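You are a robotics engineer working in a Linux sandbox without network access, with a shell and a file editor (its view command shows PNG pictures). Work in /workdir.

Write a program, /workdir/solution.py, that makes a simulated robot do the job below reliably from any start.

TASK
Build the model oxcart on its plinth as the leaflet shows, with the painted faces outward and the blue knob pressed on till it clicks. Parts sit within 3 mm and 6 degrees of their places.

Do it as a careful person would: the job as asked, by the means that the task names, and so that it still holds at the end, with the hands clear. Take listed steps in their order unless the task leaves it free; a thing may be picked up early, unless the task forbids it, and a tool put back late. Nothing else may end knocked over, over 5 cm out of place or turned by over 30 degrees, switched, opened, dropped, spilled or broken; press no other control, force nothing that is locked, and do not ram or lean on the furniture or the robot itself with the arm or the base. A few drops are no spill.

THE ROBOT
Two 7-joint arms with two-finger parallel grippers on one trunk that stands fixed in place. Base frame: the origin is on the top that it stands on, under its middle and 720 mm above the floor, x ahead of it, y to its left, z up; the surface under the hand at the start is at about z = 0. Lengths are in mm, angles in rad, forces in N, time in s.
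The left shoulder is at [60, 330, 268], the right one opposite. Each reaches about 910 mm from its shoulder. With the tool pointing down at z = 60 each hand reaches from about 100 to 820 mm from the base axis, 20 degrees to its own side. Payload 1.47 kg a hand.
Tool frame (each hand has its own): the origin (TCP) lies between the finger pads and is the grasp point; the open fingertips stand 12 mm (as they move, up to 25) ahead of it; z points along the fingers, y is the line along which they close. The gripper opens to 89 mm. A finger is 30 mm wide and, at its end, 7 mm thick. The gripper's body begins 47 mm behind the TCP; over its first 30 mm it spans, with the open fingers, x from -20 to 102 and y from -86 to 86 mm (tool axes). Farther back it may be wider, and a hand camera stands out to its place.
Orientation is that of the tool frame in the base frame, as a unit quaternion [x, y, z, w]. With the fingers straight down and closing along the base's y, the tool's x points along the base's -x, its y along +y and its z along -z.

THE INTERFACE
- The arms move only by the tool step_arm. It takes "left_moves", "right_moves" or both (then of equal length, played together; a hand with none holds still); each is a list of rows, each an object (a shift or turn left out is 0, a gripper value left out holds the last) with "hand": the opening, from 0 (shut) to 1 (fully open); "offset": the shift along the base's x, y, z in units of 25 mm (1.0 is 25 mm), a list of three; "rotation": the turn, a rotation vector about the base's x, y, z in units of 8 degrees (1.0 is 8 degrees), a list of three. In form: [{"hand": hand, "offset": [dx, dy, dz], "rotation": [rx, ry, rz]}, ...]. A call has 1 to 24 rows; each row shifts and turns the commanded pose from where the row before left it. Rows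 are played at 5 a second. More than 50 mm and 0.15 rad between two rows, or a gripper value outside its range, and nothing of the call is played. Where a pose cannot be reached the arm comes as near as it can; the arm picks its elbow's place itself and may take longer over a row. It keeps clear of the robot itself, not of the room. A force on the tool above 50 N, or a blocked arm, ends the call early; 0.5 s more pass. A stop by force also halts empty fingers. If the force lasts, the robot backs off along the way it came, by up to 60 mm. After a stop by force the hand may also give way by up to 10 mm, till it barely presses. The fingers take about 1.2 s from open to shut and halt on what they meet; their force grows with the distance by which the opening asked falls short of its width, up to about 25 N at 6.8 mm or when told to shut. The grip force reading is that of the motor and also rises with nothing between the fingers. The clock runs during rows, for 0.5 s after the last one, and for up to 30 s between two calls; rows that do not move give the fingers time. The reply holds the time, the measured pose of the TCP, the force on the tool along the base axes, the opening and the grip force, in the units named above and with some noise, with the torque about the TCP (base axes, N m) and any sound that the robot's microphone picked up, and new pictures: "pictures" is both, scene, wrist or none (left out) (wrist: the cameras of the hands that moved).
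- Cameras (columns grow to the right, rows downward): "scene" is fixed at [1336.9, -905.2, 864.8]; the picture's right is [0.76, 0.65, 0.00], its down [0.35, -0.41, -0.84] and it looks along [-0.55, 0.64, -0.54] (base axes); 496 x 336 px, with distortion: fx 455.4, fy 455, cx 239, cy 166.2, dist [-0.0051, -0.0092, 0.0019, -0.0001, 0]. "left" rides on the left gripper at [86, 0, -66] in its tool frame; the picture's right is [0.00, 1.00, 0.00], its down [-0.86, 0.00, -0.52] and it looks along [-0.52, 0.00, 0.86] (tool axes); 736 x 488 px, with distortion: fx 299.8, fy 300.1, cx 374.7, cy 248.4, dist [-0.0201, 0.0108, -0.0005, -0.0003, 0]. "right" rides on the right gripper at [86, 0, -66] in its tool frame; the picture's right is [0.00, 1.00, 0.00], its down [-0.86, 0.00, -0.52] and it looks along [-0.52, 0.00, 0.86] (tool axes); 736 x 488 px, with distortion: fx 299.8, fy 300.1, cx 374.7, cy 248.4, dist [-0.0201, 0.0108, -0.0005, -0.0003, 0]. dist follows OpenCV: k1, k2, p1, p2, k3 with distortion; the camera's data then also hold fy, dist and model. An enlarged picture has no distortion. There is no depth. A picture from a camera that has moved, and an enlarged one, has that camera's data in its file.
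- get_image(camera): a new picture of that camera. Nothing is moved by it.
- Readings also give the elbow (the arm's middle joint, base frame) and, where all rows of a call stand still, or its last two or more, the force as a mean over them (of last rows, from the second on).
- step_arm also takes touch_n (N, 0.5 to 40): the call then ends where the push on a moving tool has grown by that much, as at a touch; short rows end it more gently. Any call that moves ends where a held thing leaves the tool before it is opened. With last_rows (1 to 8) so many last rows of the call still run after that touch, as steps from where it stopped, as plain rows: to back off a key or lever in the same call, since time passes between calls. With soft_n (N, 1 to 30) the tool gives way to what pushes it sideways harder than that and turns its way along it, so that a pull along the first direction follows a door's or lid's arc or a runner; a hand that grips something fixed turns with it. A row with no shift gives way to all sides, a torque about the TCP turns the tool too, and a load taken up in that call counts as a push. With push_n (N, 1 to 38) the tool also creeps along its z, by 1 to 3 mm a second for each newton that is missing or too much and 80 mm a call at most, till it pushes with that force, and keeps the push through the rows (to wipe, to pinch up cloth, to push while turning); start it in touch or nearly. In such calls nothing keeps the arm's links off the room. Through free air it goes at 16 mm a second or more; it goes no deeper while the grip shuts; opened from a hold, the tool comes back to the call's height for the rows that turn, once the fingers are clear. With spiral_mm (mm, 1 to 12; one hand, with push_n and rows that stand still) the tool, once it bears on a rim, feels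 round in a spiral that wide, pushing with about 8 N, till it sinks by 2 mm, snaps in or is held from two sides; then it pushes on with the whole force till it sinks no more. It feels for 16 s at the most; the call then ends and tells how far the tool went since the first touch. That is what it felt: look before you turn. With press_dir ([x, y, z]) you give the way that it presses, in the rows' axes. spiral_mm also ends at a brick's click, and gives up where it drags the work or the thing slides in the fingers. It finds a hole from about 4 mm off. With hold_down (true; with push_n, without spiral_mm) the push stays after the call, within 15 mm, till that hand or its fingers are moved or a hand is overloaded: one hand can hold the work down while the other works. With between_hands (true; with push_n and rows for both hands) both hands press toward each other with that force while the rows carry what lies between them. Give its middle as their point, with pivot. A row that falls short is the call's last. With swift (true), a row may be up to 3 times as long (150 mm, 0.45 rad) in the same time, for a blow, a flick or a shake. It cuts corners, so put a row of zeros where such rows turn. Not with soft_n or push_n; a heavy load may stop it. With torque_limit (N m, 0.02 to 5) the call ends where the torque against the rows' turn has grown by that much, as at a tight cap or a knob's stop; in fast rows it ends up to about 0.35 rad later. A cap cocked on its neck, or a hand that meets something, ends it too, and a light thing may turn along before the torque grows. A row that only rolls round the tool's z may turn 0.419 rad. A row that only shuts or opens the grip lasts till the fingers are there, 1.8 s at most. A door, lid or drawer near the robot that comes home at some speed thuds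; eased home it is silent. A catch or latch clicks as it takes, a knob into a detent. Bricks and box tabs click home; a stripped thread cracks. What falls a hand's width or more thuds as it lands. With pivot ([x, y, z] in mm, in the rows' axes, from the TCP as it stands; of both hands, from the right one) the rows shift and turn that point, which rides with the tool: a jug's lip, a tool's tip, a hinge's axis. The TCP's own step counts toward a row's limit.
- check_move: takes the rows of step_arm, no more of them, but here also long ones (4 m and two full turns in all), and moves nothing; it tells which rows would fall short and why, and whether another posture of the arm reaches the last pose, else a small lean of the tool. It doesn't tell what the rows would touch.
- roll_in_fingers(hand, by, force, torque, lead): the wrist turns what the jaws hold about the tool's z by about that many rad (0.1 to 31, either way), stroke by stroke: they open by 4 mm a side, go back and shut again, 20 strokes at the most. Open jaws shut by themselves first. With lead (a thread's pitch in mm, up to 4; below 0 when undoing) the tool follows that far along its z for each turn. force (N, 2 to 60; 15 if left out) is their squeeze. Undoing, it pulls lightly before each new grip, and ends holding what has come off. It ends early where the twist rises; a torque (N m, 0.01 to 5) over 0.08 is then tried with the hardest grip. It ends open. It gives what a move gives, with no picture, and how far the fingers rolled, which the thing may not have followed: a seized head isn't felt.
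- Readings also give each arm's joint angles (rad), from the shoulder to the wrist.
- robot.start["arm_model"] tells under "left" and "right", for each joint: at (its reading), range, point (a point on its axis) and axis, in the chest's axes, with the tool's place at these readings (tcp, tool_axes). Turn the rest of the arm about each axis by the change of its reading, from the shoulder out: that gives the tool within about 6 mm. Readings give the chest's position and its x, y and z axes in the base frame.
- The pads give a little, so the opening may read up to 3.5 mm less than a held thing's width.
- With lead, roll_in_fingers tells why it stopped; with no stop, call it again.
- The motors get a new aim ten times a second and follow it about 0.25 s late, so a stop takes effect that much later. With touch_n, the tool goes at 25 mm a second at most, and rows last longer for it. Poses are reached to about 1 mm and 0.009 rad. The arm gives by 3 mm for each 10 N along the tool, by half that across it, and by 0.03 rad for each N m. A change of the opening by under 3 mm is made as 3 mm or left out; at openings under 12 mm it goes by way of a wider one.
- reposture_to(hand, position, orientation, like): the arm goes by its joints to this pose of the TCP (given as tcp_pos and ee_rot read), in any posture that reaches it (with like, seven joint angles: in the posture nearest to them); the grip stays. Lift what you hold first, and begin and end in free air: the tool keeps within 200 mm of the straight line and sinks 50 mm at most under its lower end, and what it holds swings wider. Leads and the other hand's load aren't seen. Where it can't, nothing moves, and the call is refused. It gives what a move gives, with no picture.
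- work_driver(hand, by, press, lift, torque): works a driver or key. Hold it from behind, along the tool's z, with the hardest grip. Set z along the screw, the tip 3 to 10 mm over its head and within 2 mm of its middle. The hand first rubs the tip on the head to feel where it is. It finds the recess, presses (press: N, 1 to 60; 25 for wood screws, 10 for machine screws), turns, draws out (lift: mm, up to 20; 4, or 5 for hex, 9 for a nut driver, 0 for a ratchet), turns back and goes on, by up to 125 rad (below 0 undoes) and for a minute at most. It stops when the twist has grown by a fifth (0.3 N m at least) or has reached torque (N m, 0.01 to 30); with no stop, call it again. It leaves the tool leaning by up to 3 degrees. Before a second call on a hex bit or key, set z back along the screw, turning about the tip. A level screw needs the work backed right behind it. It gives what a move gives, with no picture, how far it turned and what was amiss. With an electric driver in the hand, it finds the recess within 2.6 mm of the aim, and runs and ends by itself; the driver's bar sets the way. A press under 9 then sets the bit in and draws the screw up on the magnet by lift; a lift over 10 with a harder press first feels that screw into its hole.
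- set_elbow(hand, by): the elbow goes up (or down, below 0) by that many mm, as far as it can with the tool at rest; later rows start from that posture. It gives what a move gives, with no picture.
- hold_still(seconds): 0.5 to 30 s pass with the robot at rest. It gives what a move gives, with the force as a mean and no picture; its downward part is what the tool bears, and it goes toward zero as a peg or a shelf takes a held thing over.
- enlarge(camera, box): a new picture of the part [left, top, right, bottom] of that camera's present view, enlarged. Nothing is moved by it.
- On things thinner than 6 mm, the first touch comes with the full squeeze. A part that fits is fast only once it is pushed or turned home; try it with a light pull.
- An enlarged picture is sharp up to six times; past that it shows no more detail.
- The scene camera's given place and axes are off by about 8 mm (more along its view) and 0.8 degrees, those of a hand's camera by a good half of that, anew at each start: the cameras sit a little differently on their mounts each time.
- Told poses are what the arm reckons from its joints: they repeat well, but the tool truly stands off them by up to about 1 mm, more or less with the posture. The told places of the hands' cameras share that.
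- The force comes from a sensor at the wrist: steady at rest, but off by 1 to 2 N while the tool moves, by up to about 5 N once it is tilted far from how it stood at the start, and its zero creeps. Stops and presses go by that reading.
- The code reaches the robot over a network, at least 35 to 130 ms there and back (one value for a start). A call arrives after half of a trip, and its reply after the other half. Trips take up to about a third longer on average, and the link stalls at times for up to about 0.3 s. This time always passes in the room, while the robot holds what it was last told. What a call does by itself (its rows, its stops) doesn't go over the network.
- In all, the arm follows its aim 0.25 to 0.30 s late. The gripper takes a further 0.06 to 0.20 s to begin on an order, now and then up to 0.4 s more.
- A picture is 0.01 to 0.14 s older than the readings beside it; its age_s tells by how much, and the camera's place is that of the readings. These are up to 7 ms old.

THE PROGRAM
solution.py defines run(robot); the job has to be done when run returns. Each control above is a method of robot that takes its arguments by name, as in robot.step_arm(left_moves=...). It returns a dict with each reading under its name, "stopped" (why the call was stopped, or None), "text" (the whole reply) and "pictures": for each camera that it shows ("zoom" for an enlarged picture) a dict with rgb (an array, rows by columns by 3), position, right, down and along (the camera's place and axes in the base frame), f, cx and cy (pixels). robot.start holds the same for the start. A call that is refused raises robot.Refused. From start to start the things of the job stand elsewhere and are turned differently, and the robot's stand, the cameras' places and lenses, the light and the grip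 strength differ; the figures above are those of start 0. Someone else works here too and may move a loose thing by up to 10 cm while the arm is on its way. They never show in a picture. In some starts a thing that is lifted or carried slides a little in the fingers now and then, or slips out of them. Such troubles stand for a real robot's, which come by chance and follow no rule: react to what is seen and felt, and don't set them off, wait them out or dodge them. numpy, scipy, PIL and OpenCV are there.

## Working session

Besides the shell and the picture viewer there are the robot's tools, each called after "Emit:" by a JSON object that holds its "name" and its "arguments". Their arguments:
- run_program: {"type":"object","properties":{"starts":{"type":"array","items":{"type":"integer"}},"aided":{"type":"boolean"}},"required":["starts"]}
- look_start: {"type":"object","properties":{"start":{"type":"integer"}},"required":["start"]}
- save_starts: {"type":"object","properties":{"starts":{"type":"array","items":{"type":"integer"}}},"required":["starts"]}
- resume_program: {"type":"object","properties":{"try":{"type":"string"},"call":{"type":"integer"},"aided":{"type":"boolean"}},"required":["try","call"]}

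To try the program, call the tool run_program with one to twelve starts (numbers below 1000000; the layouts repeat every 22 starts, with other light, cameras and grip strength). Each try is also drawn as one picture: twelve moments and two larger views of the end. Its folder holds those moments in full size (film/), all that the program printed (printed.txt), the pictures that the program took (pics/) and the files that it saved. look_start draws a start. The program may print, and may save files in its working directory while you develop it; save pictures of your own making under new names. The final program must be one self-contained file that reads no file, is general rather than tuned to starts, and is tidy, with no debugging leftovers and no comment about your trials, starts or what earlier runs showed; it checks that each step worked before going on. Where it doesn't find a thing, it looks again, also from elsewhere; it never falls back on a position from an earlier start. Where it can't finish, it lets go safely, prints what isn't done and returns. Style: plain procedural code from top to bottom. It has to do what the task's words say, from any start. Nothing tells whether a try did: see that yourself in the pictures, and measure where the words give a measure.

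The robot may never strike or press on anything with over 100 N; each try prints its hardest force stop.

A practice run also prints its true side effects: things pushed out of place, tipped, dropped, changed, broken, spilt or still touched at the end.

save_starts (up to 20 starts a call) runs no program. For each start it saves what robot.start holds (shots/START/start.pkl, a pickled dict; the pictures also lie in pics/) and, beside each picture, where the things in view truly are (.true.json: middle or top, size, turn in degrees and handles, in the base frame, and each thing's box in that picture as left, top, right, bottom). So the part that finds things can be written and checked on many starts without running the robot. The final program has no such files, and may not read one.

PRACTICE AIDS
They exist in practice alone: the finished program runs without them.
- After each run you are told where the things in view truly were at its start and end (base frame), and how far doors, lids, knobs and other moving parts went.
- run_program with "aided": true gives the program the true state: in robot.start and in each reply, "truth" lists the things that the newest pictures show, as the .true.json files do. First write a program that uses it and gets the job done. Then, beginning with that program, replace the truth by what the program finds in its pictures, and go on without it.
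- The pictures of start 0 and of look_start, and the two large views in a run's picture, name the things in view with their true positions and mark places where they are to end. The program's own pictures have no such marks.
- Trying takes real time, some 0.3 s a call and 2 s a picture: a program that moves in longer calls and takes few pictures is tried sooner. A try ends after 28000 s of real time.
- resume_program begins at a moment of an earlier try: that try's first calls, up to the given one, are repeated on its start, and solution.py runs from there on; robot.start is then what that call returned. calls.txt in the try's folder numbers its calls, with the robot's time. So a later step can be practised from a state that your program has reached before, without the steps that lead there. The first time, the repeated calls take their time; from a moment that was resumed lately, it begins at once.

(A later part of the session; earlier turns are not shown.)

```bash
cd /workdir/src; cat c_vision.py d_fit.py
```

```text
# ---------------------------------------------------------------- pictures

CAMERA_AT = np.array([86.0, 0.0, -66.0])


def make_view(hand, picture, stances):
    """A picture without distortion, with how both hands stood when it was taken."""
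    lens = np.array([[picture["f"], 0, picture["cx"] - 0.5], [0, picture.get("fy", picture["f"]), picture["cy"] - 0.5], [0, 0, 1]])
    rgb = picture["rgb"]
    if "dist" in picture:
        maps = cv2.initUndistortRectifyMap(lens, np.array(picture["dist"]), None, lens, rgb.shape[1::-1], cv2.CV_32FC1)
        rgb = cv2.remap(rgb, *maps, cv2.INTER_LINEAR, borderMode=cv2.BORDER_REPLICATE)
    on_tool, axes = shift(*CAMERA_AT), np.c_[picture["right"], picture["down"], picture["along"]]
    on_tool[:3, :3] = stances[hand]["told"][:3, :3].T @ Rotation.from_matrix(axes).as_matrix()
    return dict(hand=hand, rgb=cv2.GaussianBlur(rgb.astype(np.float32), (0, 0), 0.7), lens=lens, stances=dict(stances), on_tool=on_tool)


def tool_pose(stance):
    """Where a tool truly stands: the told pose with the small error that the pictures reveal."""
    return stance["told"] @ twist(stance["error"]["step"])


def camera_pose(view):
    return tool_pose(view["stances"][view["hand"]]) @ view["on_tool"] @ twist(STATE["mounts"][view["hand"]]["step"])


def project(view, to_camera, points):
    """Pixels of points, given the pose of their frame in the camera's frame."""
    rays = points @ (view["lens"] @ to_camera[:3, :3]).T + view["lens"] @ to_camera[:3, 3]
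    return rays[..., :2] / np.maximum(rays[..., 2:], 1.0)


def in_picture(view, pixels, margin=3):
    rows, columns = view["rgb"].shape[:2]
    return (pixels > margin).all(-1) & (pixels[..., 0] < columns - margin) & (pixels[..., 1] < rows - margin)


def sample(image, pixels):
    pixels = pixels.astype(np.float32)
    return cv2.remap(image, pixels, None, cv2.INTER_LINEAR, borderMode=cv2.BORDER_REPLICATE)


def hidden(points, eye, blockers):
    """Which points cannot be seen from the eye for these (shape, pose) pairs."""
    covered = np.zeros(len(points), bool)
    lengths = np.linalg.norm(eye - points, axis=1)
    rays = (eye - points) / lengths[:, None]
    for shape, pose in blockers:
        to_centre = carry(pose, shape["centre"]) - points
        nearest = np.clip(dot(to_centre, rays), 0, lengths)[:, None] * rays
        near = np.flatnonzero(~covered & (np.linalg.norm(to_centre - nearest, axis=1) < shape["radius"]))
        if len(near):
            normals = pose[:3, :3] @ shape["planes"][:, :3].T
            gaps = (points[near] - pose[:3, 3]) @ normals + shape["planes"][:, 3] + 0.15
            rates = rays[near] @ normals
            crossings = -gaps / np.where(np.abs(rates) < 1e-9, 1e-9, rates)
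            enter = np.maximum.reduceat(np.where(rates < -1e-9, crossings, 0.3), shape["first_plane"], axis=1)
            leave = np.minimum.reduceat(np.where(rates >= -1e-9, crossings, 1e9), shape["first_plane"], axis=1)
            covered[near] = (np.maximum(enter, 0.3) < np.minimum(leave, lengths[near, None])).any(1)
    return covered


def outline(shape, pose, view, blockers):
    """The points of a shape's edges that a view shows, and for each the direction across the edge."""
    to_camera = inverse(camera_pose(view)) @ pose
    eye = inverse(to_camera)[:3, 3]
    edges = shape["edges"]
    sight = unit(eye - edges[:, :3])
    first, second = dot(sight, edges[:, 6:9]), dot(sight, edges[:, 9:12])
    rim = (first > 0) != (second > 0)
    crease = (np.minimum(first, second) > 0.15) & (dot(edges[:, 6:9], edges[:, 9:12]) < 0.75) & (edges[:, 14] == 0)
    keep = (rim | crease) & (edges[:, 13] > 0)
    edges, rim, sight = edges[keep], rim[keep], sight[keep]
    middle = unit(edges[:, 6:9] + edges[:, 9:12])
    across = unit(np.cross(edges[:, 3:6], sight))
    across *= np.where(dot(across, middle) < 0, -1, 1)[:, None]
    rounding = np.where(rim[:, None], across, middle) - middle / np.maximum(dot(middle, edges[:, 6:9]), 0.3)[:, None]
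    points = edges[:, :3] + edges[:, 12:13] * rounding
    keep = np.flatnonzero(in_picture(view, project(view, to_camera, points)))
    keep = keep[~hidden(carry(pose, edges[keep, :3]), carry(pose, eye), [(shape, pose)] + blockers)]
    return dict(points=points[keep], across=across[keep], along=edges[keep, 3:6], rim=rim[keep],
                paint=edges[keep, 13].astype(int), pixel=np.linalg.norm(eye - points[keep], axis=1) / view["lens"][0, 0])


def find_edges(view, to_camera, line, reach):
    """For each outline point: how far off (mm) the likeliest edge of the picture lies, and how clear it is."""
    half = int(np.clip(2 * reach / np.median(line["pixel"]), 4, 60))
    steps = np.arange(-half - 6, half + 7) / 2
    probes = line["points"][:, None] + (line["pixel"][:, None] * steps)[..., None] * line["across"][:, None]
    aside = (1.2 * line["pixel"][:, None] * line["along"])[:, None]
    colours = sum(sample(view["rgb"], project(view, to_camera, probes + k * aside)) for k in (-1, 0, 1)) / 3
    chances = paint_chances()[line["paint"][:, None], colour_bins(view["hand"], colours)]
    inside, outside = (chances[:, :-12] + chances[:, 3:-9]) / 2, (chances[:, 12:] + chances[:, 9:-3]) / 2
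    fitting = np.where(line["rim"][:, None], np.maximum(inside - outside, 0.3 * inside), 0.5 * np.minimum(inside, outside))
    fitting = np.where(line["paint"][:, None] > 1, 0.1 + 0.9 * fitting, 0.4)
    slope = np.linalg.norm(colours[:, 6:-4] - colours[:, 4:-6], axis=2) / (colours[:, 5:-5].mean(2) + 40)
    before, here, after = slope[:, :-2], slope[:, 1:-1], slope[:, 2:]
    steps = steps[6:-6]
    worth = ((here > before) & (here >= after)) * np.minimum(here, 0.15) * fitting * np.exp(-5 * (steps / half) ** 2)
    best = np.arange(len(worth)), worth.argmax(1)
    finer = (before - after)[best] / np.minimum((before + after - 2 * here)[best], -1e-6) / 4
    clarity = np.clip((here[best] - 0.025) / 0.08, 0, 1) * (worth[best] > 0)
    return (steps[best[1]] + np.clip(finer, -0.5, 0.5)) * line["pixel"], clarity, fitting[best]


# ---------------------------------------------------------------- fitting things to pictures

def slack(shifts, degrees):
    """How far a pose may plausibly be off: mm along and degrees about the three axes."""
    return np.r_[np.broadcast_to(shifts, 3), np.radians(np.broadcast_to(degrees, 3))]


FREE, RESTING = slack(20, 20), slack((20, 20, 0.5), (0.4, 0.4, 20))
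STANCE_SLACK, MOUNT_SLACK = slack(0.45, 0.08), slack((4, 4, 8), 0.5)
SPIN_AXIS = dict(wheel=Y, pin=Z, sack=Z, knob=Z)


def seat(thing, parent, pose, play):
    """Ties a thing to its parent: None for the table, a hand's name, or another thing."""
    thing.update(parent=parent, seat=pose, step=np.zeros(6), slack=play)
    return thing


def step_frame(thing, stances=None):
    """The frame in which a thing's step from its seat counts: its parent's axes at its own origin."""
    parent = thing["parent"]
    if parent is None:
        frame = np.eye(4)
    elif isinstance(parent, str):
        frame = tool_pose((stances or STATE["stances"])[parent])
    else:
        frame = pose_of(parent, stances)
    return frame @ shift(*thing["seat"][:3, 3])


def pose_of(thing, stances=None):
    return step_frame(thing, stances) @ twist(thing["step"]) @ shift(*-thing["seat"][:3, 3]) @ thing["seat"]


def set_pose(thing, pose):
    """Puts a thing at a pose, keeping its seat. A round thing is not turned about its own axis."""
    axis = SPIN_AXIS.get(thing["kind"], np.zeros(3))
    pose = pose @ twist(np.r_[0, 0, 0, axis * (untwist(inverse(pose) @ pose_of(thing))[3:] @ axis)])
    thing["step"] = untwist(inverse(step_frame(thing)) @ pose @ inverse(thing["seat"]) @ shift(*thing["seat"][:3, 3]))
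    return thing


def centre_of(thing):
    return carry(pose_of(thing), shape_of(thing["kind"])["centre"])


def root_of(thing):
    """The lowest of the things on which a thing sits."""
    return root_of(thing["parent"]) if isinstance(thing["parent"], dict) else thing


def among(thing, things):
    return any(thing is member for member in things)


def blockers_in(view, but=None):
    """The shapes and poses of all that may hide something in this view."""
    stances = view["stances"]
    return ([(hand_shape(round(stance["width"]), hand != view["hand"]), tool_pose(stance)) for hand, stance in stances.items()]
            + [(shape_of(thing["kind"]), pose_of(thing, stances))
               for thing in STATE["things"] if thing is not but and not root_of(thing).get("lost")])


def seen_outline(thing, view):
    """The outline of a thing in a view, or None where it is too far off or too little of it shows."""
    pose, shape = pose_of(thing, view["stances"]), shape_of(thing["kind"])
    centre = carry(inverse(camera_pose(view)) @ pose, shape["centre"])
    if np.linalg.norm(centre) > 560 + shape["radius"] or np.linalg.norm(centre[:2]) > 1.5 * centre[2] + 1.8 * shape["radius"]:
        return None
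    line = outline(shape, pose, view, [] if thing["kind"] == "fingers" else blockers_in(view, thing))
    return line if len(line["points"]) > 4 else None


def movers_of(thing, view):
    """Every unknown that moves a thing in a view: (unknown, frame of its step, sign)."""
    stances = view["stances"]
    own = stances[view["hand"]]
    movers = [(STATE["mounts"][view["hand"]], camera_pose(view), -1), (own["error"], tool_pose(own), -1)]
    while isinstance(thing, dict):
        movers.append((thing, shift(*pose_of(thing, stances)[:3, 3] - step_frame(thing, stances)[:3, 3]) @ step_frame(thing, stances), 1))
        thing = thing["parent"]
    return movers + ([(stances[thing]["error"], tool_pose(stances[thing]), 1)] if thing else [])


def adjust(views, things, unknowns, reaches, more=()):
    """Moves the unknowns (things, tool errors, camera mounts) till the things' outlines lie on the pictures' edges.

    Each reach is how far (mm) one round looks for edges; more holds further (view, thing) pairs.
    Returns each unknown's remaining uncertainty.
    """
    columns = {id(unknown): slice(6 * i, 6 * i + 6) for i, unknown in enumerate(unknowns)}
    stiffness = np.concatenate([unknown["slack"] for unknown in unknowns]) ** -2
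    for reach in reaches:
        matrix, pull = np.diag(stiffness), -stiffness * np.concatenate([unknown["step"] for unknown in unknowns])
        for view, thing in [*itertools.product(views, things), *more]:
            line = seen_outline(thing, view)
            if line is None:
                continue
            pose = pose_of(thing, view["stances"])
            gaps, clarity, fitting = find_edges(view, inverse(camera_pose(view)) @ pose, line, reach)
            weights = clarity * fitting / ((1.5 * line["pixel"]) ** 2 + 0.25 ** 2)
            weights /= (1 + (gaps / np.maximum(reach / 4, 0.6 * line["pixel"])) ** 2) ** 1.5
            points, across = carry(pose, line["points"]), line["across"] @ pose[:3, :3].T
            slopes = []
            for unknown, frame, sign in movers_of(thing, view):
                if id(unknown) in columns:
                    rates = np.c_[across @ frame[:3, :3], np.cross(points - frame[:3, 3], across) @ frame[:3, :3]]
                    slopes.append((columns[id(unknown)], sign * rates))
            for rows, first in slopes:
                pull[rows] += first.T @ (weights * gaps)
                for others, second in slopes:
                    matrix[rows, others] += first.T @ (weights[:, None] * second)
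        for unknown in unknowns:
            if unknown.get("kind") in SPIN_AXIS:
                spin = np.r_[0, 0, 0, (twist(unknown["step"]) @ unknown["seat"])[:3, :3] @ SPIN_AXIS[unknown["kind"]]]
                matrix[columns[id(unknown)], columns[id(unknown)]] += 1e8 * np.outer(spin, spin)
        change = np.linalg.solve(matrix, pull)
        for unknown in unknowns:
            step, further = unknown["step"], change[columns[id(unknown)]]
            unknown["step"] = np.r_[step[:3] + further[:3], untwist(twist(further) @ twist(step))[3:]]
    return np.sqrt(np.diag(np.linalg.inv(matrix))).reshape(-1, 6)


def errors_in(views):
    """The errors of the told tool poses that bear on these views, each once."""
    return list({id(stance["error"]): stance["error"] for view in views for stance in view["stances"].values()}.values())


def calibrate_on_fingers(views):
    """Finds how a camera sits on its hand from where the open fingers stand in all of its pictures."""
    view = dict(views[0], rgb=np.sort([np.minimum(view["rgb"], 120) for view in views], axis=0)[-3:].mean(0))
    fingers, mount = seat(dict(kind="fingers"), view["hand"], np.eye(4), FREE), STATE["mounts"][view["hand"]]
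    line = seen_outline(fingers, view)
    points, across = line["points"][line["rim"]], line["across"][line["rim"]]
    light = np.log(view["rgb"].max(2) + 10)

    def contrast(offset):
        to_camera = inverse(view["on_tool"] @ shift(*offset))
        inner, outer = (sample(light, project(view, to_camera, points[None] + k * across)) for k in (-1.5, 1.5))
        return np.minimum(outer - inner, 0.6).mean()

    offsets = list(itertools.product(np.arange(-15, 16, 1.5), np.arange(-15, 16, 1.5), np.arange(-27, 28, 3.0)))
    mount["step"] = np.r_[max(offsets, key=contrast), 0, 0, 0]
    adjust([view], [fingers], [mount], (2.5, 2, 1.5, 1, 1))
    return view, fingers
```

```bash
cd /workdir/src; cat e_find.py f_arm.py
```

```text
# ---------------------------------------------------------------- colours

TABLE_COLOUR = np.array([139.0, 87.0, 48.0])
# Paint, how common it is, then the mean and the spread of log(red / green), log(blue / green) and log brightness.
SHADES = [("table", 0.6, 0.51, -0.62, 4.0, 0.07, 0.1, 0.3), ("table", 4, 0.43, -0.53, 4.53, 0.04, 0.07, 0.15),
          ("tray", 0.5, 0.26, -0.28, 4.1, 0.06, 0.06, 0.3), ("tray", 1.2, 0.21, -0.27, 4.72, 0.03, 0.04, 0.17),
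          ("dark", 0.2, 0.6, -0.45, 3.6, 0.07, 0.11, 0.3), ("dark", 0.5, 0.45, -0.26, 4.18, 0.06, 0.05, 0.17),
          ("dark", 0.3, 0.31, -0.18, 4.53, 0.06, 0.04, 0.2), ("room", 0.7, 0.66, -0.14, 4.27, 0.07, 0.05, 0.2),
          ("red", 0.7, 1.17, -0.44, 3.73, 0.22, 0.12, 0.3), ("red", 0.5, 0.88, -0.27, 4.39, 0.22, 0.1, 0.25),
          ("blue", 0.3, 0.05, 0.2, 3.6, 0.15, 0.15, 0.46), ("blue", 0.7, -0.26, 0.4, 3.95, 0.14, 0.12, 0.35),
          ("yellow", 0.3, 0.38, -1.27, 4.3, 0.06, 0.28, 0.26), ("yellow", 0.7, 0.32, -1.1, 4.85, 0.05, 0.22, 0.17),
          ("green", 0.4, -0.3, -0.57, 3.9, 0.18, 0.1, 0.25), ("green", 0.6, -0.48, -0.52, 4.48, 0.14, 0.08, 0.2),
          ("wood", 0.5, 0.33, -0.5, 4.45, 0.06, 0.05, 0.24), ("wood", 1, 0.27, -0.46, 4.97, 0.04, 0.05, 0.17),
          ("wood", 0.8, 0.26, -0.46, 4.6, 0.04, 0.05, 0.28), ("brass", 0.08, 0.34, -0.73, 4.62, 0.04, 0.08, 0.16),
          ("brass", 0.25, 0.56, -1.1, 3.68, 0.08, 0.2, 0.2), ("brass", 0.25, 0.43, -0.82, 4.14, 0.06, 0.14, 0.2),
          ("black", 0.7, 0.18, -0.1, 3.55, 0.1, 0.09, 0.33), ("paper", 1, 0.1, -0.12, 5.25, 0.04, 0.04, 0.2)]
TINT_LOW, TINT_STEP, TINT_BINS = np.array([-1.0, -1.9, 2.4]), np.array([0.025, 0.025, 0.2]), (112, 112, 16)


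@functools.lru_cache(None)
def paint_chances():
    """For each paint and each bin of colours, the chance that such a pixel shows that paint."""
    tints = TINT_LOW + TINT_STEP * (np.indices(TINT_BINS).reshape(3, -1).T + 0.5)
    chances = np.zeros((len(PAINTS), len(tints)), np.float32)
    for paint, weight, *numbers in SHADES:
        mean, spread = np.reshape(numbers, (2, 3))
        chances[PAINTS.index(paint)] += weight / spread.prod() * (1 + (((tints - mean) / spread) ** 2).sum(1) / 12) ** -7.5
    chances /= chances.sum(0) + 0.1
    for paint, lookalike, share in (("red", "room", 0.33), ("brass", "yellow", 0.5), ("black", "blue", 0.33)):
        chances[PAINTS.index(paint)] += share * chances[PAINTS.index(lookalike)]
    return chances


def tint_of(rgb):
    logs = np.log(rgb + 8)
    return np.stack([logs[..., 0] - logs[..., 1], logs[..., 2] - logs[..., 1], logs.mean(-1)], axis=-1)


def balance_colours(views):
    """Sets a camera's colour gains so that the table top has its usual colour."""
    spots = np.mgrid[250:700:8, -500:500:8, 0:1].reshape(3, -1).T
    pixels = [project(view, inverse(camera_pose(view)), spots) for view in views]
    colours = np.concatenate([sample(view["rgb"], at[None])[0][in_picture(view, at)] for view, at in zip(views, pixels)])
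    gain = np.ones(3)
    for width in (0.25, 0.15, 0.15):
        like = (np.abs(tint_of(colours * gain) - tint_of(TABLE_COLOUR)) < (width, width, 0.7)).all(1)
        gain = TABLE_COLOUR / np.median(colours[like], axis=0)
    STATE["gains"][views[0]["hand"]] = gain.astype(np.float32)


def colour_bins(hand, rgb):
    cells = ((tint_of(rgb * STATE["gains"][hand]) - TINT_LOW) / TINT_STEP).astype(np.int32)
    return np.ravel_multi_index(np.moveaxis(cells, -1, 0), TINT_BINS, mode="clip").astype(np.int32)


def tint_bins(view):
    if "bins" not in view:
        view["bins"] = colour_bins(view["hand"], view["rgb"])
    return view["bins"]


# ---------------------------------------------------------------- finding things

def table_area():
    """The lowest and the highest corner of the part of the table that lies before the robot."""
    return pose_of(STATE["tables"])[:2, 3] + np.array([(-560, -550), (5, 550)])


def known_scene(view, but=None):
    """The view with, for every third pixel, the depth of the nearest known thing and the paint it accounts for (255: any)."""
    rows, columns = (np.array(view["rgb"].shape[:2]) + 2) // 3
    rays = np.stack([*np.meshgrid(np.arange(columns) * 3 + 1, np.arange(rows) * 3 + 1), np.ones((rows, columns))], -1)
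    rays = (rays @ np.linalg.inv(view["lens"]).T).astype(np.float32)
    depth, claimed = np.full((rows, columns), 1e4, np.float32), np.zeros((rows, columns), np.uint8)
    to_camera = inverse(camera_pose(view))
    for shape, pose in blockers_in(view, but):
        pose = to_camera @ pose
        solids = [solid for solid in shape["solids"] if not solid.get("flat")]
        for solid, planes in zip(solids, np.split(shape["planes"], shape["first_plane"][1:])):
            pixels = project(view, pose, solid["corners"]) / 3
            (left, top), (right, bottom) = np.clip([pixels.min(0), pixels.max(0) + 1], 0, (columns, rows)).astype(int)
            if left == right or top == bottom or carry(pose, solid["corners"])[:, 2].max() < 5:
                continue
            normals = pose[:3, :3] @ planes[:, :3].T
            rates = rays[top:bottom, left:right] @ normals.astype(np.float32) + np.float32(1e-12)
            crossings = (pose[:3, 3] @ normals - planes[:, 3]).astype(np.float32) / rates
            enter, leave = np.where(rates < 0, crossings, 0).max(2), np.where(rates > 0, crossings, 1e4).min(2)
            nearer = (enter < leave) & (enter < depth[top:bottom, left:right])
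            depth[top:bottom, left:right][nearer] = enter[nearer]
            claimed[top:bottom, left:right][nearer] = PAINTS.index(solid["paint"]) if solid["paint"] in ("tray", "dark") else 255
    return dict(view, bins=tint_bins(view), to_camera=to_camera, depth=depth, claimed=cv2.dilate(claimed, np.ones((3, 3))))


def paint_evidence(scene, points, paints):
    """From -1 to 1: whether the picture shows these paints at these points; 0 where it cannot tell."""
    pixels = project(scene, scene["to_camera"], points)
    distance = points @ scene["to_camera"][2, :3] + scene["to_camera"][2, 3]
    shown = in_picture(scene, pixels, 1) & (distance > 20) & (distance < 620)
    columns, rows = np.moveaxis(np.where(shown[..., None], pixels + 0.5, 0).astype(np.int32), -1, 0)
    shown &= scene["depth"][rows // 3, columns // 3] > distance - 4
    evidence = np.minimum(3 * paint_chances()[paints, scene["bins"][rows, columns]] - 1, 1)
    claimed = scene["claimed"][rows // 3, columns // 3]
    return np.where(((claimed == 255) | (claimed == paints)) & (evidence > 0), 0.25, 1) * evidence * shown, shown


def merit(shape, poses, scenes, count):
    """How well each of these poses of a shape explains the colours in the pictures."""
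    skin = shape["skin"][(shape["skin"][:, 6] > 1) & ((shape["skin"][:, 3:6] @ poses[:, 2, :3].T).max(1) > -0.8)][:count]
    turns = poses[:, :3, :3].transpose(0, 2, 1)
    points, normals = skin[:, :3] @ turns + poses[:, None, :3, 3], skin[:, 3:6] @ turns
    total = np.zeros(len(poses))
    for scene in scenes:
        facing = np.maximum(dot(unit(inverse(scene["to_camera"])[:3, 3] - points), normals), 0)
        total += (facing * paint_evidence(scene, points, skin[:, 6].astype(int))[0]).mean(1)
    return 4 * total / len(scenes)


def moved_poses(pose, frame, steps):
    """A pose moved by each of the steps, which count in the given frame."""
    moves = np.tile(np.eye(4), (len(steps), 1, 1))
    moves[:, :3, :3], moves[:, :3, 3] = Rotation.from_rotvec(steps[:, 3:]).as_matrix(), steps[:, :3]
    return frame @ moves @ inverse(frame) @ pose


def best_pose_near(shape, pose, frame, spread, scenes, rounds=8):
    """Searches about a pose, in ever narrower random steps, for the one that best explains the colours."""
    mean, width = np.zeros(6), spread
    for _ in range(rounds):
        steps = mean + width * STATE["dice"].normal(size=(120, 6))
        merits = merit(shape, moved_poses(pose, frame, steps), scenes, 120 + 2 * int(shape["radius"])) - 0.002 * ((steps / spread) ** 2).sum(1)
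        best = np.argsort(-merits)[:14]
        mean, width = steps[best].mean(0), 0.35 * width + 0.75 * steps[best].std(0)
    return merits[best].mean(), moved_poses(pose, frame, mean[None])[0]


def agreement(thing, views):
    """The shares of a thing's outline and of its paint that the views bear out, and how many of its points they show."""
    edges, paints = [], []
    for view in views:
        line = seen_outline(thing, view)
        if line is None:
            continue
        pose, camera = pose_of(thing, view["stances"]), camera_pose(view)
        gaps, clarity, _ = find_edges(view, inverse(camera) @ pose, line, 2.0)
        edges += list((np.minimum(2 * clarity, 1) * (np.abs(gaps) < 0.5 + line["pixel"]))[line["rim"]])
        skin = shape_of(thing["kind"])["skin"][:400]
        points = carry(pose, skin[:, :3])
        pixels = project(view, inverse(camera), points)
        facing = dot(unit(camera[:3, 3] - points), skin[:, 3:6] @ pose[:3, :3].T) > 0.3
        keep = np.flatnonzero(facing & (skin[:, 6] > 1) & in_picture(view, pixels))
        keep = keep[~hidden(points[keep], camera[:3, 3], blockers_in(view, thing) + [(shape_of(thing["kind"]), pose)])]
        columns, rows = (pixels[keep] + 0.5).astype(int).T
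        paints += list(paint_chances()[skin[keep, 6].astype(int), tint_bins(view)[rows, columns]])
    return sum(edges) / (len(edges) + 3), sum(paints) / (len(paints) + 3), len(edges)


def ground_level(spot):
    """The height of the table, tray, plinth or cart floor under a spot."""
    level = 0.0
    for thing in STATE["things"]:
        if thing["kind"] in ("plinth", "body_tray", "wheel_tray", "floor"):
            corners, pose = SOLIDS[thing["kind"]][0]["corners"], pose_of(thing)
            inside = carry(inverse(pose), np.r_[spot[:2], pose[2, 3]])[:2]
            if (inside > corners.min(0)[:2]).all() and (inside < corners.max(0)[:2]).all():
                level = max(level, carry(pose, corners)[:, 2].mean() + np.ptp(corners[:, 2]) / 2)
    return level


def on_ground(kind, pose):
    """A thing's pose, shifted so that it touches level ground with its centre over the origin."""
    corners = carry(pose, shape_of(kind)["corners"])
    return shift(*-(corners.min(0) + corners.max(0))[:2] / 2, -corners[:, 2].min()) @ pose


def rests_of(kind):
    """The ways in which a thing can rest on level ground."""
    upright, on_end, on_flank, upended = np.eye(4), turn(X, 90), turn(Y, 90), turn(X, 180)
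    turns = dict(wheel=[on_end, turn(X, -90), upright], pin=[upright, on_end], sack=[upright, on_end], knob=[upright, on_end],
                 chassis=[upright, upended], side=[on_end, turn(X, -90)], gate=[on_end, upright], bar=[upright, on_flank], yoke=[upright, on_flank, upended])
    return [on_ground(kind, rest) for rest in turns.get(kind, [upright])]


def likely_spots(shape, scenes, area, heights, count):
    """The places in an area where most of a shape's chief paint shows that nothing known accounts for."""
    paints = shape["skin"][:, 6].astype(int)
    size = np.sqrt(sum(ConvexHull(solid["corners"]).area for solid in shape["solids"] if not solid.get("flat"))) / 8
    cell = max(4.0, size / 4)
    grid = np.stack(np.meshgrid(*(np.arange(low, high, cell) for low, high in np.transpose(area)), heights, indexing="ij"), -1)
    votes, seen = np.zeros(grid.shape[:3]), np.zeros(grid.shape[:3])
    for scene in scenes:
        evidence, shown = paint_evidence(scene, grid, np.bincount(paints[paints > 1]).argmax())
        votes, seen = votes + np.maximum(evidence, 0), seen + shown
    votes *= grid[..., 2] < cv2.dilate(height_map("left"), np.ones((9, 9)))[cells_of(grid)] + shape["radius"] + 10
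    votes = cv2.GaussianBlur(votes / (seen + 1.5), (0, 0), size / cell / 1.5).reshape(-1)
    grid, spots = grid.reshape(-1, 3), []
    while len(spots) < count and votes.max() > 0.01:
        spots.append(grid[votes.argmax()])
        votes[np.linalg.norm(grid - spots[-1], axis=1) < 2.5 * size] = 0
    return spots


def rough_guesses(kind, scenes, area, rests, anyhow):
    """Poses of a thing that roughly explain the colours in an area, best first: (merit, pose, its ground pose, scenes)."""
    shape, dice = shape_of(kind), STATE["dice"]
    heights = np.arange(8, 180, 12) if anyhow else np.unique([carry(rest, shape["centre"])[2].round() + 4 for rest in rests])
    guesses = []
    for spot in likely_spots(shape, scenes, area, heights, 4 if shape["radius"] > 150 else 6):
        near = [scene for scene in scenes if in_picture(scene, project(scene, scene["to_camera"], spot), -shape["radius"] / 2)]
        starts = [(shift(*spot[:2], ground_level(spot)) @ rest, (1, 1, 0, 0, 0, 1), 250) for rest in rests]
        starts += [(shift(*spot - shape["centre"]), np.ones(6), 1000)] * bool(anyhow)
        for (pose, free, count), quarter in itertools.product(starts * bool(near), range(4)):
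            steps = np.c_[dice.normal(0, 0.2 * shape["radius"] + 1, (count, 3)), dice.uniform(-np.pi, np.pi, (count, 2)),
                          (dice.random(count) + quarter - 2) * np.pi / 2] * free
            poses = moved_poses(pose, shift(*carry(pose, shape["centre"])), steps)
            merits = merit(shape, poses, near, 60 + int(shape["radius"])) * len(near) / (len(near) + 1)
            guesses.append((merits.max(), poses[merits.argmax()], not all(free), near))
    return sorted(guesses, key=lambda guess: -guess[0])


def likeness(thing, views):
    """From 0 to 1: how well the views bear out that a thing is where it is thought to be."""
    edges, paint, count = agreement(thing, views)
    return edges * paint * count / (count + 30)


def unsupported(thing):
    """How far a thing would float over, or sink into, the table and what stands on it."""
    points = carry(pose_of(thing), shape_of(thing["kind"])["cloud"][::2])
    gaps = [depth_inside(shape_of(each["kind"]), carry(inverse(pose_of(each)), points)).min() for each in STATE["things"] if not each.get("lost")]
    return abs(min(gaps + [points[:, 2].min()]))


def is_double(thing):
    """Whether a candidate is merely a known thing of its kind, seen again."""
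    shape = shape_of(thing["kind"])
    inner = carry(pose_of(thing), shape["skin"][:200, :3] - 2 * shape["skin"][:200, 3:6])
    return any((depth_inside(shape, carry(inverse(pose_of(known)), inner)) < 0).mean() > 0.2
               for known in STATE["things"] if known["kind"] == thing["kind"] and not known.get("lost"))


def settle(thing, views):
    """Fits a candidate to the views' edges and gives it a score."""
    radius = shape_of(thing["kind"])["radius"]
    adjust(views, [thing], [thing], [reach for reach in (30, 24, 18, 12, 9, 6, 4) if reach < radius / 9] + [3, 2, 2])
    odd = 0.005 * ((thing["step"] / thing["slack"]) ** 2).sum() + 0.05 * (pose_of(thing)[2, 2] < 0.8) + is_double(thing)
    if thing["slack"] is FREE:
        odd += 0.04
        seat(thing, None, pose_of(thing), slack((50, 50, 2), (5, 5, 50)))
    return likeness(thing, views) - odd - 0.03 * np.clip(unsupported(thing) - 1.5, 0, 10) * (radius < 150), thing
< truncated lines 252-360 >
... 2] - carry(STATE["chest"], np.array(model["point"][0]))
    if np.linalg.norm(wrist) > 730:
        return None
    angles = np.array([np.arctan2(wrist[1], wrist[0]) * model["axis"][0][2], 0.2, 0, 1.5, 0, 1.2, 0]) if like is None else like.copy()
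    if like is None:
        pose, axes, _ = arm_at(hand, angles)
        angles[6] = axes[6] @ pose[:3, 2] * np.arctan2(goal[:3, 0] @ pose[:3, 1], goal[:3, 0] @ pose[:3, 0])
    free = [0, 1, 3, 4, 5, 6]
    for _ in range(30):
        pose, axes, points = arm_at(hand, angles)
        error = np.r_[(goal - pose)[:3, 3] / 300, cv2.Rodrigues(goal[:3, :3] @ pose[:3, :3].T)[0][:, 0]]
        if np.linalg.norm(error) < 2e-3:
            angles[6] = angles[6] if like is not None else (angles[6] + np.pi) % (2 * np.pi) - np.pi
            return angles if joint_room(hand, angles) > 0.03 else None
        rates = np.c_[np.cross(axes, pose[:3, 3] - points) / 300, axes][free].T
        change = np.linalg.solve(rates.T @ rates + 1e-3 * np.eye(6), rates.T @ error)
        angles[free] += change / max(1, np.abs(change).max() / 0.4)
    return None


def joint_room(hand, angles):
    lowest, highest = np.transpose(STATE["arms"][hand]["range"])
    return min((angles - lowest).min(), (highest - angles).min())


def strain(hand, angles):
    """The cost of a posture: near a joint's end, with a straight wrist, or at full stretch."""
    if angles is None:
        return np.inf
    joints = arm_at(hand, angles)[2]
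    excess = ((0.3 - joint_room(hand, angles)) / 0.15, (0.3 - abs(angles[5])) / 0.2, (np.linalg.norm(joints[4] - joints[0]) - 610) / 20)
    return (np.maximum(excess, 0) ** 2).sum()


def arm_spine(hand, angles):
    """Points along the middle of an arm, from its foot to its flange."""
    joints = arm_at(hand, angles)[2]
    joints = np.r_[[joints[0] * (1, 1, 0)], joints]
    return np.concatenate([np.linspace(a, b, int(np.linalg.norm(b - a) / 50) + 2)[1:] for a, b in zip(joints, joints[1:])])


def surroundings(hand, but=(), with_other_arm=True):
    """What a hand has to keep clear of: the things and the other hand, as shapes and as points, and the other arm's spine."""
    things = [thing for thing in STATE["things"] if thing["parent"] != hand and not among(thing, but)
              and (thing["kind"] == "plinth" or not thing.get("lost"))]
    stance = STATE["stances"][other(hand)]
    shapes = [(shape_of(thing["kind"]), pose_of(thing)) for thing in things] + [(hand_shape(round(stance["width"])), tool_pose(stance))] * with_other_arm
    return dict(shapes=shapes, cloud=np.concatenate([carry(pose, shape["cloud"]) for shape, pose in shapes]),
                spine=arm_spine(other(hand), stance["angles"])[:None if with_other_arm else 6])


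def gap_to(cloud, shape, pose, enough):
    """How far a shape at a pose stays from these points and from the table; at most enough."""
    corners = carry(pose, shape["corners"])
    near = cloud[((cloud > corners.min(0) - enough) & (cloud < corners.max(0) + enough)).all(1)]
    near = carry(inverse(pose), near)
    near = near[((near > shape["corners"].min(0) - enough) & (near < shape["corners"].max(0) + enough)).all(1)]
    return min(enough, corners[:, 2].min(), depth_inside(shape, near).min(initial=enough))


def arm_gap(hand, angles, around):
    """How far an arm's links and its hand stay from the other arm, and its links from all else."""
    spine, pose = arm_spine(hand, angles), arm_at(hand, angles)[0]
    body = np.r_[spine, carry(pose, np.array([(0, 0, -100), (0, 0, -40), (60, 0, -90)]))]
    tall = around["cloud"][around["cloud"][:, 2] > spine[10:, 2].min() - 100][::3]
    return min(cdist(body, around["spine"]).min() - 100, spine[10:, 2].min() - 60, cdist(spine[10:], tall).min(initial=1e3) - 55)


def loads_of(hand):
    """The shapes of a hand and of what it holds, with their poses in the tool frame."""
    return ([(hand_shape(round(STATE["stances"][hand]["width"])), np.eye(4))]
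            + [(shape_of(thing["kind"]), inverse(tool(hand)) @ pose_of(thing)) for thing in held_by(hand)])


def load_gap(hand, pose, around, enough):
    """How far a hand and what it holds would stay from all else, with the tool at this pose."""
    return min(gap_to(around["cloud"], shape, pose @ place, enough) for shape, place in loads_of(hand))


def aim_of(hand):
    """Where a hand has been told to be. It rests within a millimetre of that, unless something holds it back."""
    return STATE["aims"][hand] @ twist(STATE["errors"][hand]["step"])


def rows_between(starts, ends, pace):
    """For each hand the rows, equally many, that take it straight from one pose to another by pace mm a row at most."""
    steps = {hand: np.r_[(ends[hand] - starts[hand])[:3, 3] / 25, np.degrees(untwist(ends[hand] @ inverse(starts[hand]))[3:]) / 8] for hand in ends}
    count = int(max(max(np.linalg.norm(step[:3]) * 25 / pace, np.linalg.norm(step[3:]) * 1.2) for step in steps.values())) + 1
    return {hand: [dict(offset=list(step[:3] / count), rotation=list(step[3:] / count))] * count for hand, step in steps.items()}


def play(rows, **options):
    """Plays the hands' rows. Returns why it was stopped, or None."""
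    for first in range(0, max(map(len, rows.values())), 24):
        stopped = call("step_arm", **{hand + "_moves": own[first:first + 24] for hand, own in rows.items()}, **options)["stopped"]
        if stopped:
            STATE["aims"].update({hand: STATE["stances"][hand]["told"] for hand in rows})
            return stopped
    return None


def move(goals, pace=30.0, **options):
    """Moves hands straight to poses. Returns why it was stopped, or None."""
    starts = dict(STATE["aims"])
    ends = {hand: goal @ inverse(twist(STATE["errors"][hand]["step"])) for hand, goal in goals.items()}
    STATE["aims"].update(ends)
    stopped = play(rows_between(starts, ends, pace), **options)
    for hand in ends if "row's line" in (stopped or "") else ():
        way, done = (ends[hand] - starts[hand])[:3, 3], (STATE["aims"][hand] - starts[hand])[:3, 3]
        STATE["aims"][hand] = between(starts[hand], ends[hand], done @ way / (way @ way + 1e-6))
    return stopped


def go(hand, goal, pace=30.0):
    """Moves a hand straight to a pose through free air. Unless it is rising fast, it halts at a touch."""
    for _ in range(2):
        rising = pace > 12 and goal[2, 3] > tool(hand)[2, 3] + 5
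        stopped = move({hand: goal}, pace, **{} if rising else dict(touch_n=12))
        if stopped:
            raise Trouble(f"the {hand} hand was {stopped}")
        if max(apart(tool(hand), goal)) < 2.5:
            return
        STATE["aims"][hand] = STATE["stances"][hand]["told"]
    if max(apart(tool(hand), goal)) > 6:
        raise Trouble(f"the {hand} hand does not reach its place")


def set_width(hand, width):
    """Opens or shuts a gripper. Returns the opening that it then has."""
    if abs(STATE["stances"][hand]["width"] - width) > 1.5:
        call("step_arm", **{hand + "_moves": [dict(hand=float(min(width / WIDEST, 1)))]})
        call("hold_still", seconds=0.5)
    return STATE["stances"][hand]["width"]


def leg_is_clear(hand, start, goal, around, margin):
    """Whether the straight way between two poses keeps the margin, or at least as clear as its ends do."""
    distance, angle = apart(start, goal)
    gaps = [load_gap(hand, between(start, goal, share), around, margin) for share in np.linspace(0, 1, int(distance / 12 + angle / 6) + 2)]
    return min(gaps) >= min(gaps[0], gaps[-1]) - 1


def swing_is_clear(hand, first, last, around):
    """Whether an arm keeps well clear of everything while its joints turn from one posture to another."""
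    for angles in np.linspace(first, last, int(np.abs((last - first) * (25, 25, 10, 20, 10, 10, 5)).max()) + 2):
        if load_gap(hand, arm_at(hand, angles)[0], around, 18) < 18 or arm_gap(hand, angles, around) < 0:
            return False
    return True


def way_up(hand, pose, like, level, aside, around):
    """A pose in free air over the given one, where the hand and its load clear this level, with its joint angles; or None."""
    lowest = load_gap(hand, shift(0, -pose[1, 3], 0) @ pose, dict(cloud=np.zeros((0, 3))), 500)
    raised = shift(*aside, max(level - lowest, 0)) @ pose
    angles = angles_for(hand, raised, like)
    if angles is not None and swing_is_clear(hand, angles, angles, around) and leg_is_clear(hand, pose, raised, around, 6 if any(aside) else 12):
        return raised, angles
    return None


def way_on(hand, angles, around):
    """Some pose, with its joint angles, to which an arm can swing from this posture; or None."""
    dice, rest = STATE["dice"], angles_for(hand, rest_pose(hand))
    further = (angles + dice.random() * (rest - angles) * (dice.random(7) < 0.6) + dice.normal(0, 0.15, 7)) * (1, 1, 0, 1, 1, 1, 1)
    pose = arm_at(hand, further)[0]
    return (pose, further) if strain(hand, further) < 1 and pose[0, 3] > 280 and swing_is_clear(hand, angles, further, around) else None


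def swing(hand, pose, angles):
    """Turns an arm by its joints to a pose."""
    STATE["errors"][hand] = dict(step=np.zeros(6), slack=STANCE_SLACK)
    reply = call("reposture_to", hand=hand, position=list(pose[:3, 3]), like=list(angles),
                 orientation=list(Rotation.from_matrix(pose[:3, :3]).as_quat()))
    STATE["aims"][hand] = STATE["stances"][hand]["told"] if reply["stopped"] else pose
    if reply["stopped"]:
        raise Trouble(f"the {hand} arm was {reply['stopped']}")


def route(hand, goal, around):
    """A clear way to a pose, sought from both of its ends: the poses and postures between which the arm swings, or None."""
    dice, trees, ends = STATE["dice"], ([], []), ((tool(hand), STATE["stances"][hand]["angles"]), (goal, None))
    for attempt, side in itertools.product(range(150), (0, 1)):
        if attempt < 6 or attempt % 3 == 0 or not trees[side]:
            aside = dice.normal(0, 45, 2) * (attempt >= 6)
            path = [way_up(hand, *ends[side], (100, 150, 200, 270, 50, 350, 120)[attempt % 7], aside, around)]
        else:
            path = trees[side][dice.integers(len(trees[side]))]
            path = path + [way_on(hand, path[-1][1], around)]
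        if path[-1] and not any(np.allclose(path[-1][0], known[-1][0]) for known in trees[side]):
            trees[side].append(path)
            for facing in sorted(trees[1 - side], key=lambda known: np.abs(known[-1][1] - path[-1][1])[:6].sum())[:4]:
                if swing_is_clear(hand, path[-1][1], facing[-1][1], around):
                    return (path + facing[::-1])[::1 - 2 * side]
    return None


def cells_of(points):
    """The cells of the height map over which these points lie."""
    return tuple(np.moveaxis(np.clip(points[..., :2] / CELL + 300, 0, 599).astype(np.int32), -1, 0))


def height_map(hand):
    """How high the things stand on each cell of the table, but for what this hand holds."""
    heights, tops = np.zeros((600, 600), np.float32), []
    for shape, pose in surroundings(hand, (), False)["shapes"]:
        tops += [carry(pose, solid["corners"]) for solid in shape["solids"]]
    for corners in sorted(tops, key=lambda corners: corners[:, 2].max()):
        cv2.fillConvexPoly(heights, cv2.convexHull(np.c_[cells_of(corners)[::-1]]), float(corners[:, 2].max()))
    return heights


def low_route(hand, goal, around):
    """Poses along the straight way to a pose, only so high that the hand and its load clear what stands there; or None."""
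    start, angles, last = tool(hand), STATE["stances"][hand]["angles"], angles_for(hand, goal)
    if last is None:
        return None
    cloud, heights = surroundings(hand, (), False)["cloud"], np.zeros((600, 600), np.float32)
    np.maximum.at(heights, cells_of(cloud), cloud[:, 2])
    heights = cv2.dilate(heights, cv2.getStructuringElement(cv2.MORPH_ELLIPSE, (13, 13))) + 20
    load, poses, levels = np.concatenate([carry(place, shape["cloud"]) for shape, place in loads_of(hand)]), [], [start[2, 3]]
    for share in np.linspace(0, 1, int(max(apart(start, goal)[0] / 14, np.abs(last - angles).max() / 0.1)) + 2):
        poses.append(arm_at(hand, angles + share * (last - angles))[0])
        poses[-1][:3, 3] = (start + share * (goal - start))[:3, 3] * (1, 1, 0)
        points = carry(poses[-1], load)
        levels.append((heights[cells_of(points)] - points[:, 2]).max())
    levels = np.max([levels[:-1], levels[1:], levels[2:] + [goal[2, 3]]], axis=0)
    levels = np.minimum(np.maximum.accumulate(levels), np.maximum.accumulate(levels[::-1])[::-1])
    poses = [shift(0, 0, level) @ pose for level, pose in zip(levels, poses)]
    for pose in poses:
        angles = angles_for(hand, pose, angles)
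        if angles is None or arm_gap(hand, angles, around) < 0 or load_gap(hand, pose, around, 3) < 3:
            return None
    return poses if leg_is_clear(hand, start, poses[0], around, 8) and leg_is_clear(hand, poses[-1], goal, around, 8) else None


def follow(hand, poses):
    """Carries what a hand holds steadily along these poses."""
    legs = zip([STATE["aims"][hand]] + poses, poses)
    STATE["errors"][hand], STATE["aims"][hand] = dict(step=np.zeros(6), slack=STANCE_SLACK), poses[-1]
    stopped = play({hand: [row for start, end in legs for row in rows_between({hand: start}, {hand: end}, 15)[hand]]})
    if stopped:
        raise Trouble(f"the {hand} hand was {stopped}")


def travel(hand, goal):
    """Takes a hand through free air to a pose: straight where that is near and clear, else up, across and down. Parts are carried low."""
    around, (distance, angle) = surroundings(hand), apart(tool(hand), goal)
    if load_gap(hand, goal, around, 1) < 0:
        raise NoWay(f"there is no room for the {hand} hand")
    if (distance < 180 and angle < 30 and angles_for(hand, goal, STATE["stances"][hand]["angles"]) is not None
            and leg_is_clear(hand, tool(hand), goal, around, 12)):
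        return go(hand, goal, 12 if held_by(hand) else 30)
    poses = held_by(hand) and low_route(hand, goal, around)
    if poses:
        follow(hand, poses)
        return go(hand, goal, 12)
    stops = route(hand, goal, around)
    if stops is None:
        raise NoWay(f"there is no clear way for the {hand} hand")
    if apart(tool(hand), stops[0][0])[0] > 1:
        go(hand, stops[0][0])
    for pose, angles in stops[1:]:
        swing(hand, pose, angles)
    if apart(stops[-1][0], goal)[0] > 0.5:
        go(hand, goal)


def rest_pose(hand):
    side = 1 if hand == "left" else -1
    return shift(330, side * 480, 300) @ turn(Z, -side * 90) @ DOWN


def park(hand):
    """Takes a hand out of the other's way, to its own side. If the other one hems it in, that one goes first."""
    if apart(tool(hand), rest_pose(hand))[0] > 30:
        try:
            travel(hand, rest_pose(hand))
        except NoWay:
            for each in (other(hand), hand):
                travel(each, rest_pose(each))
```

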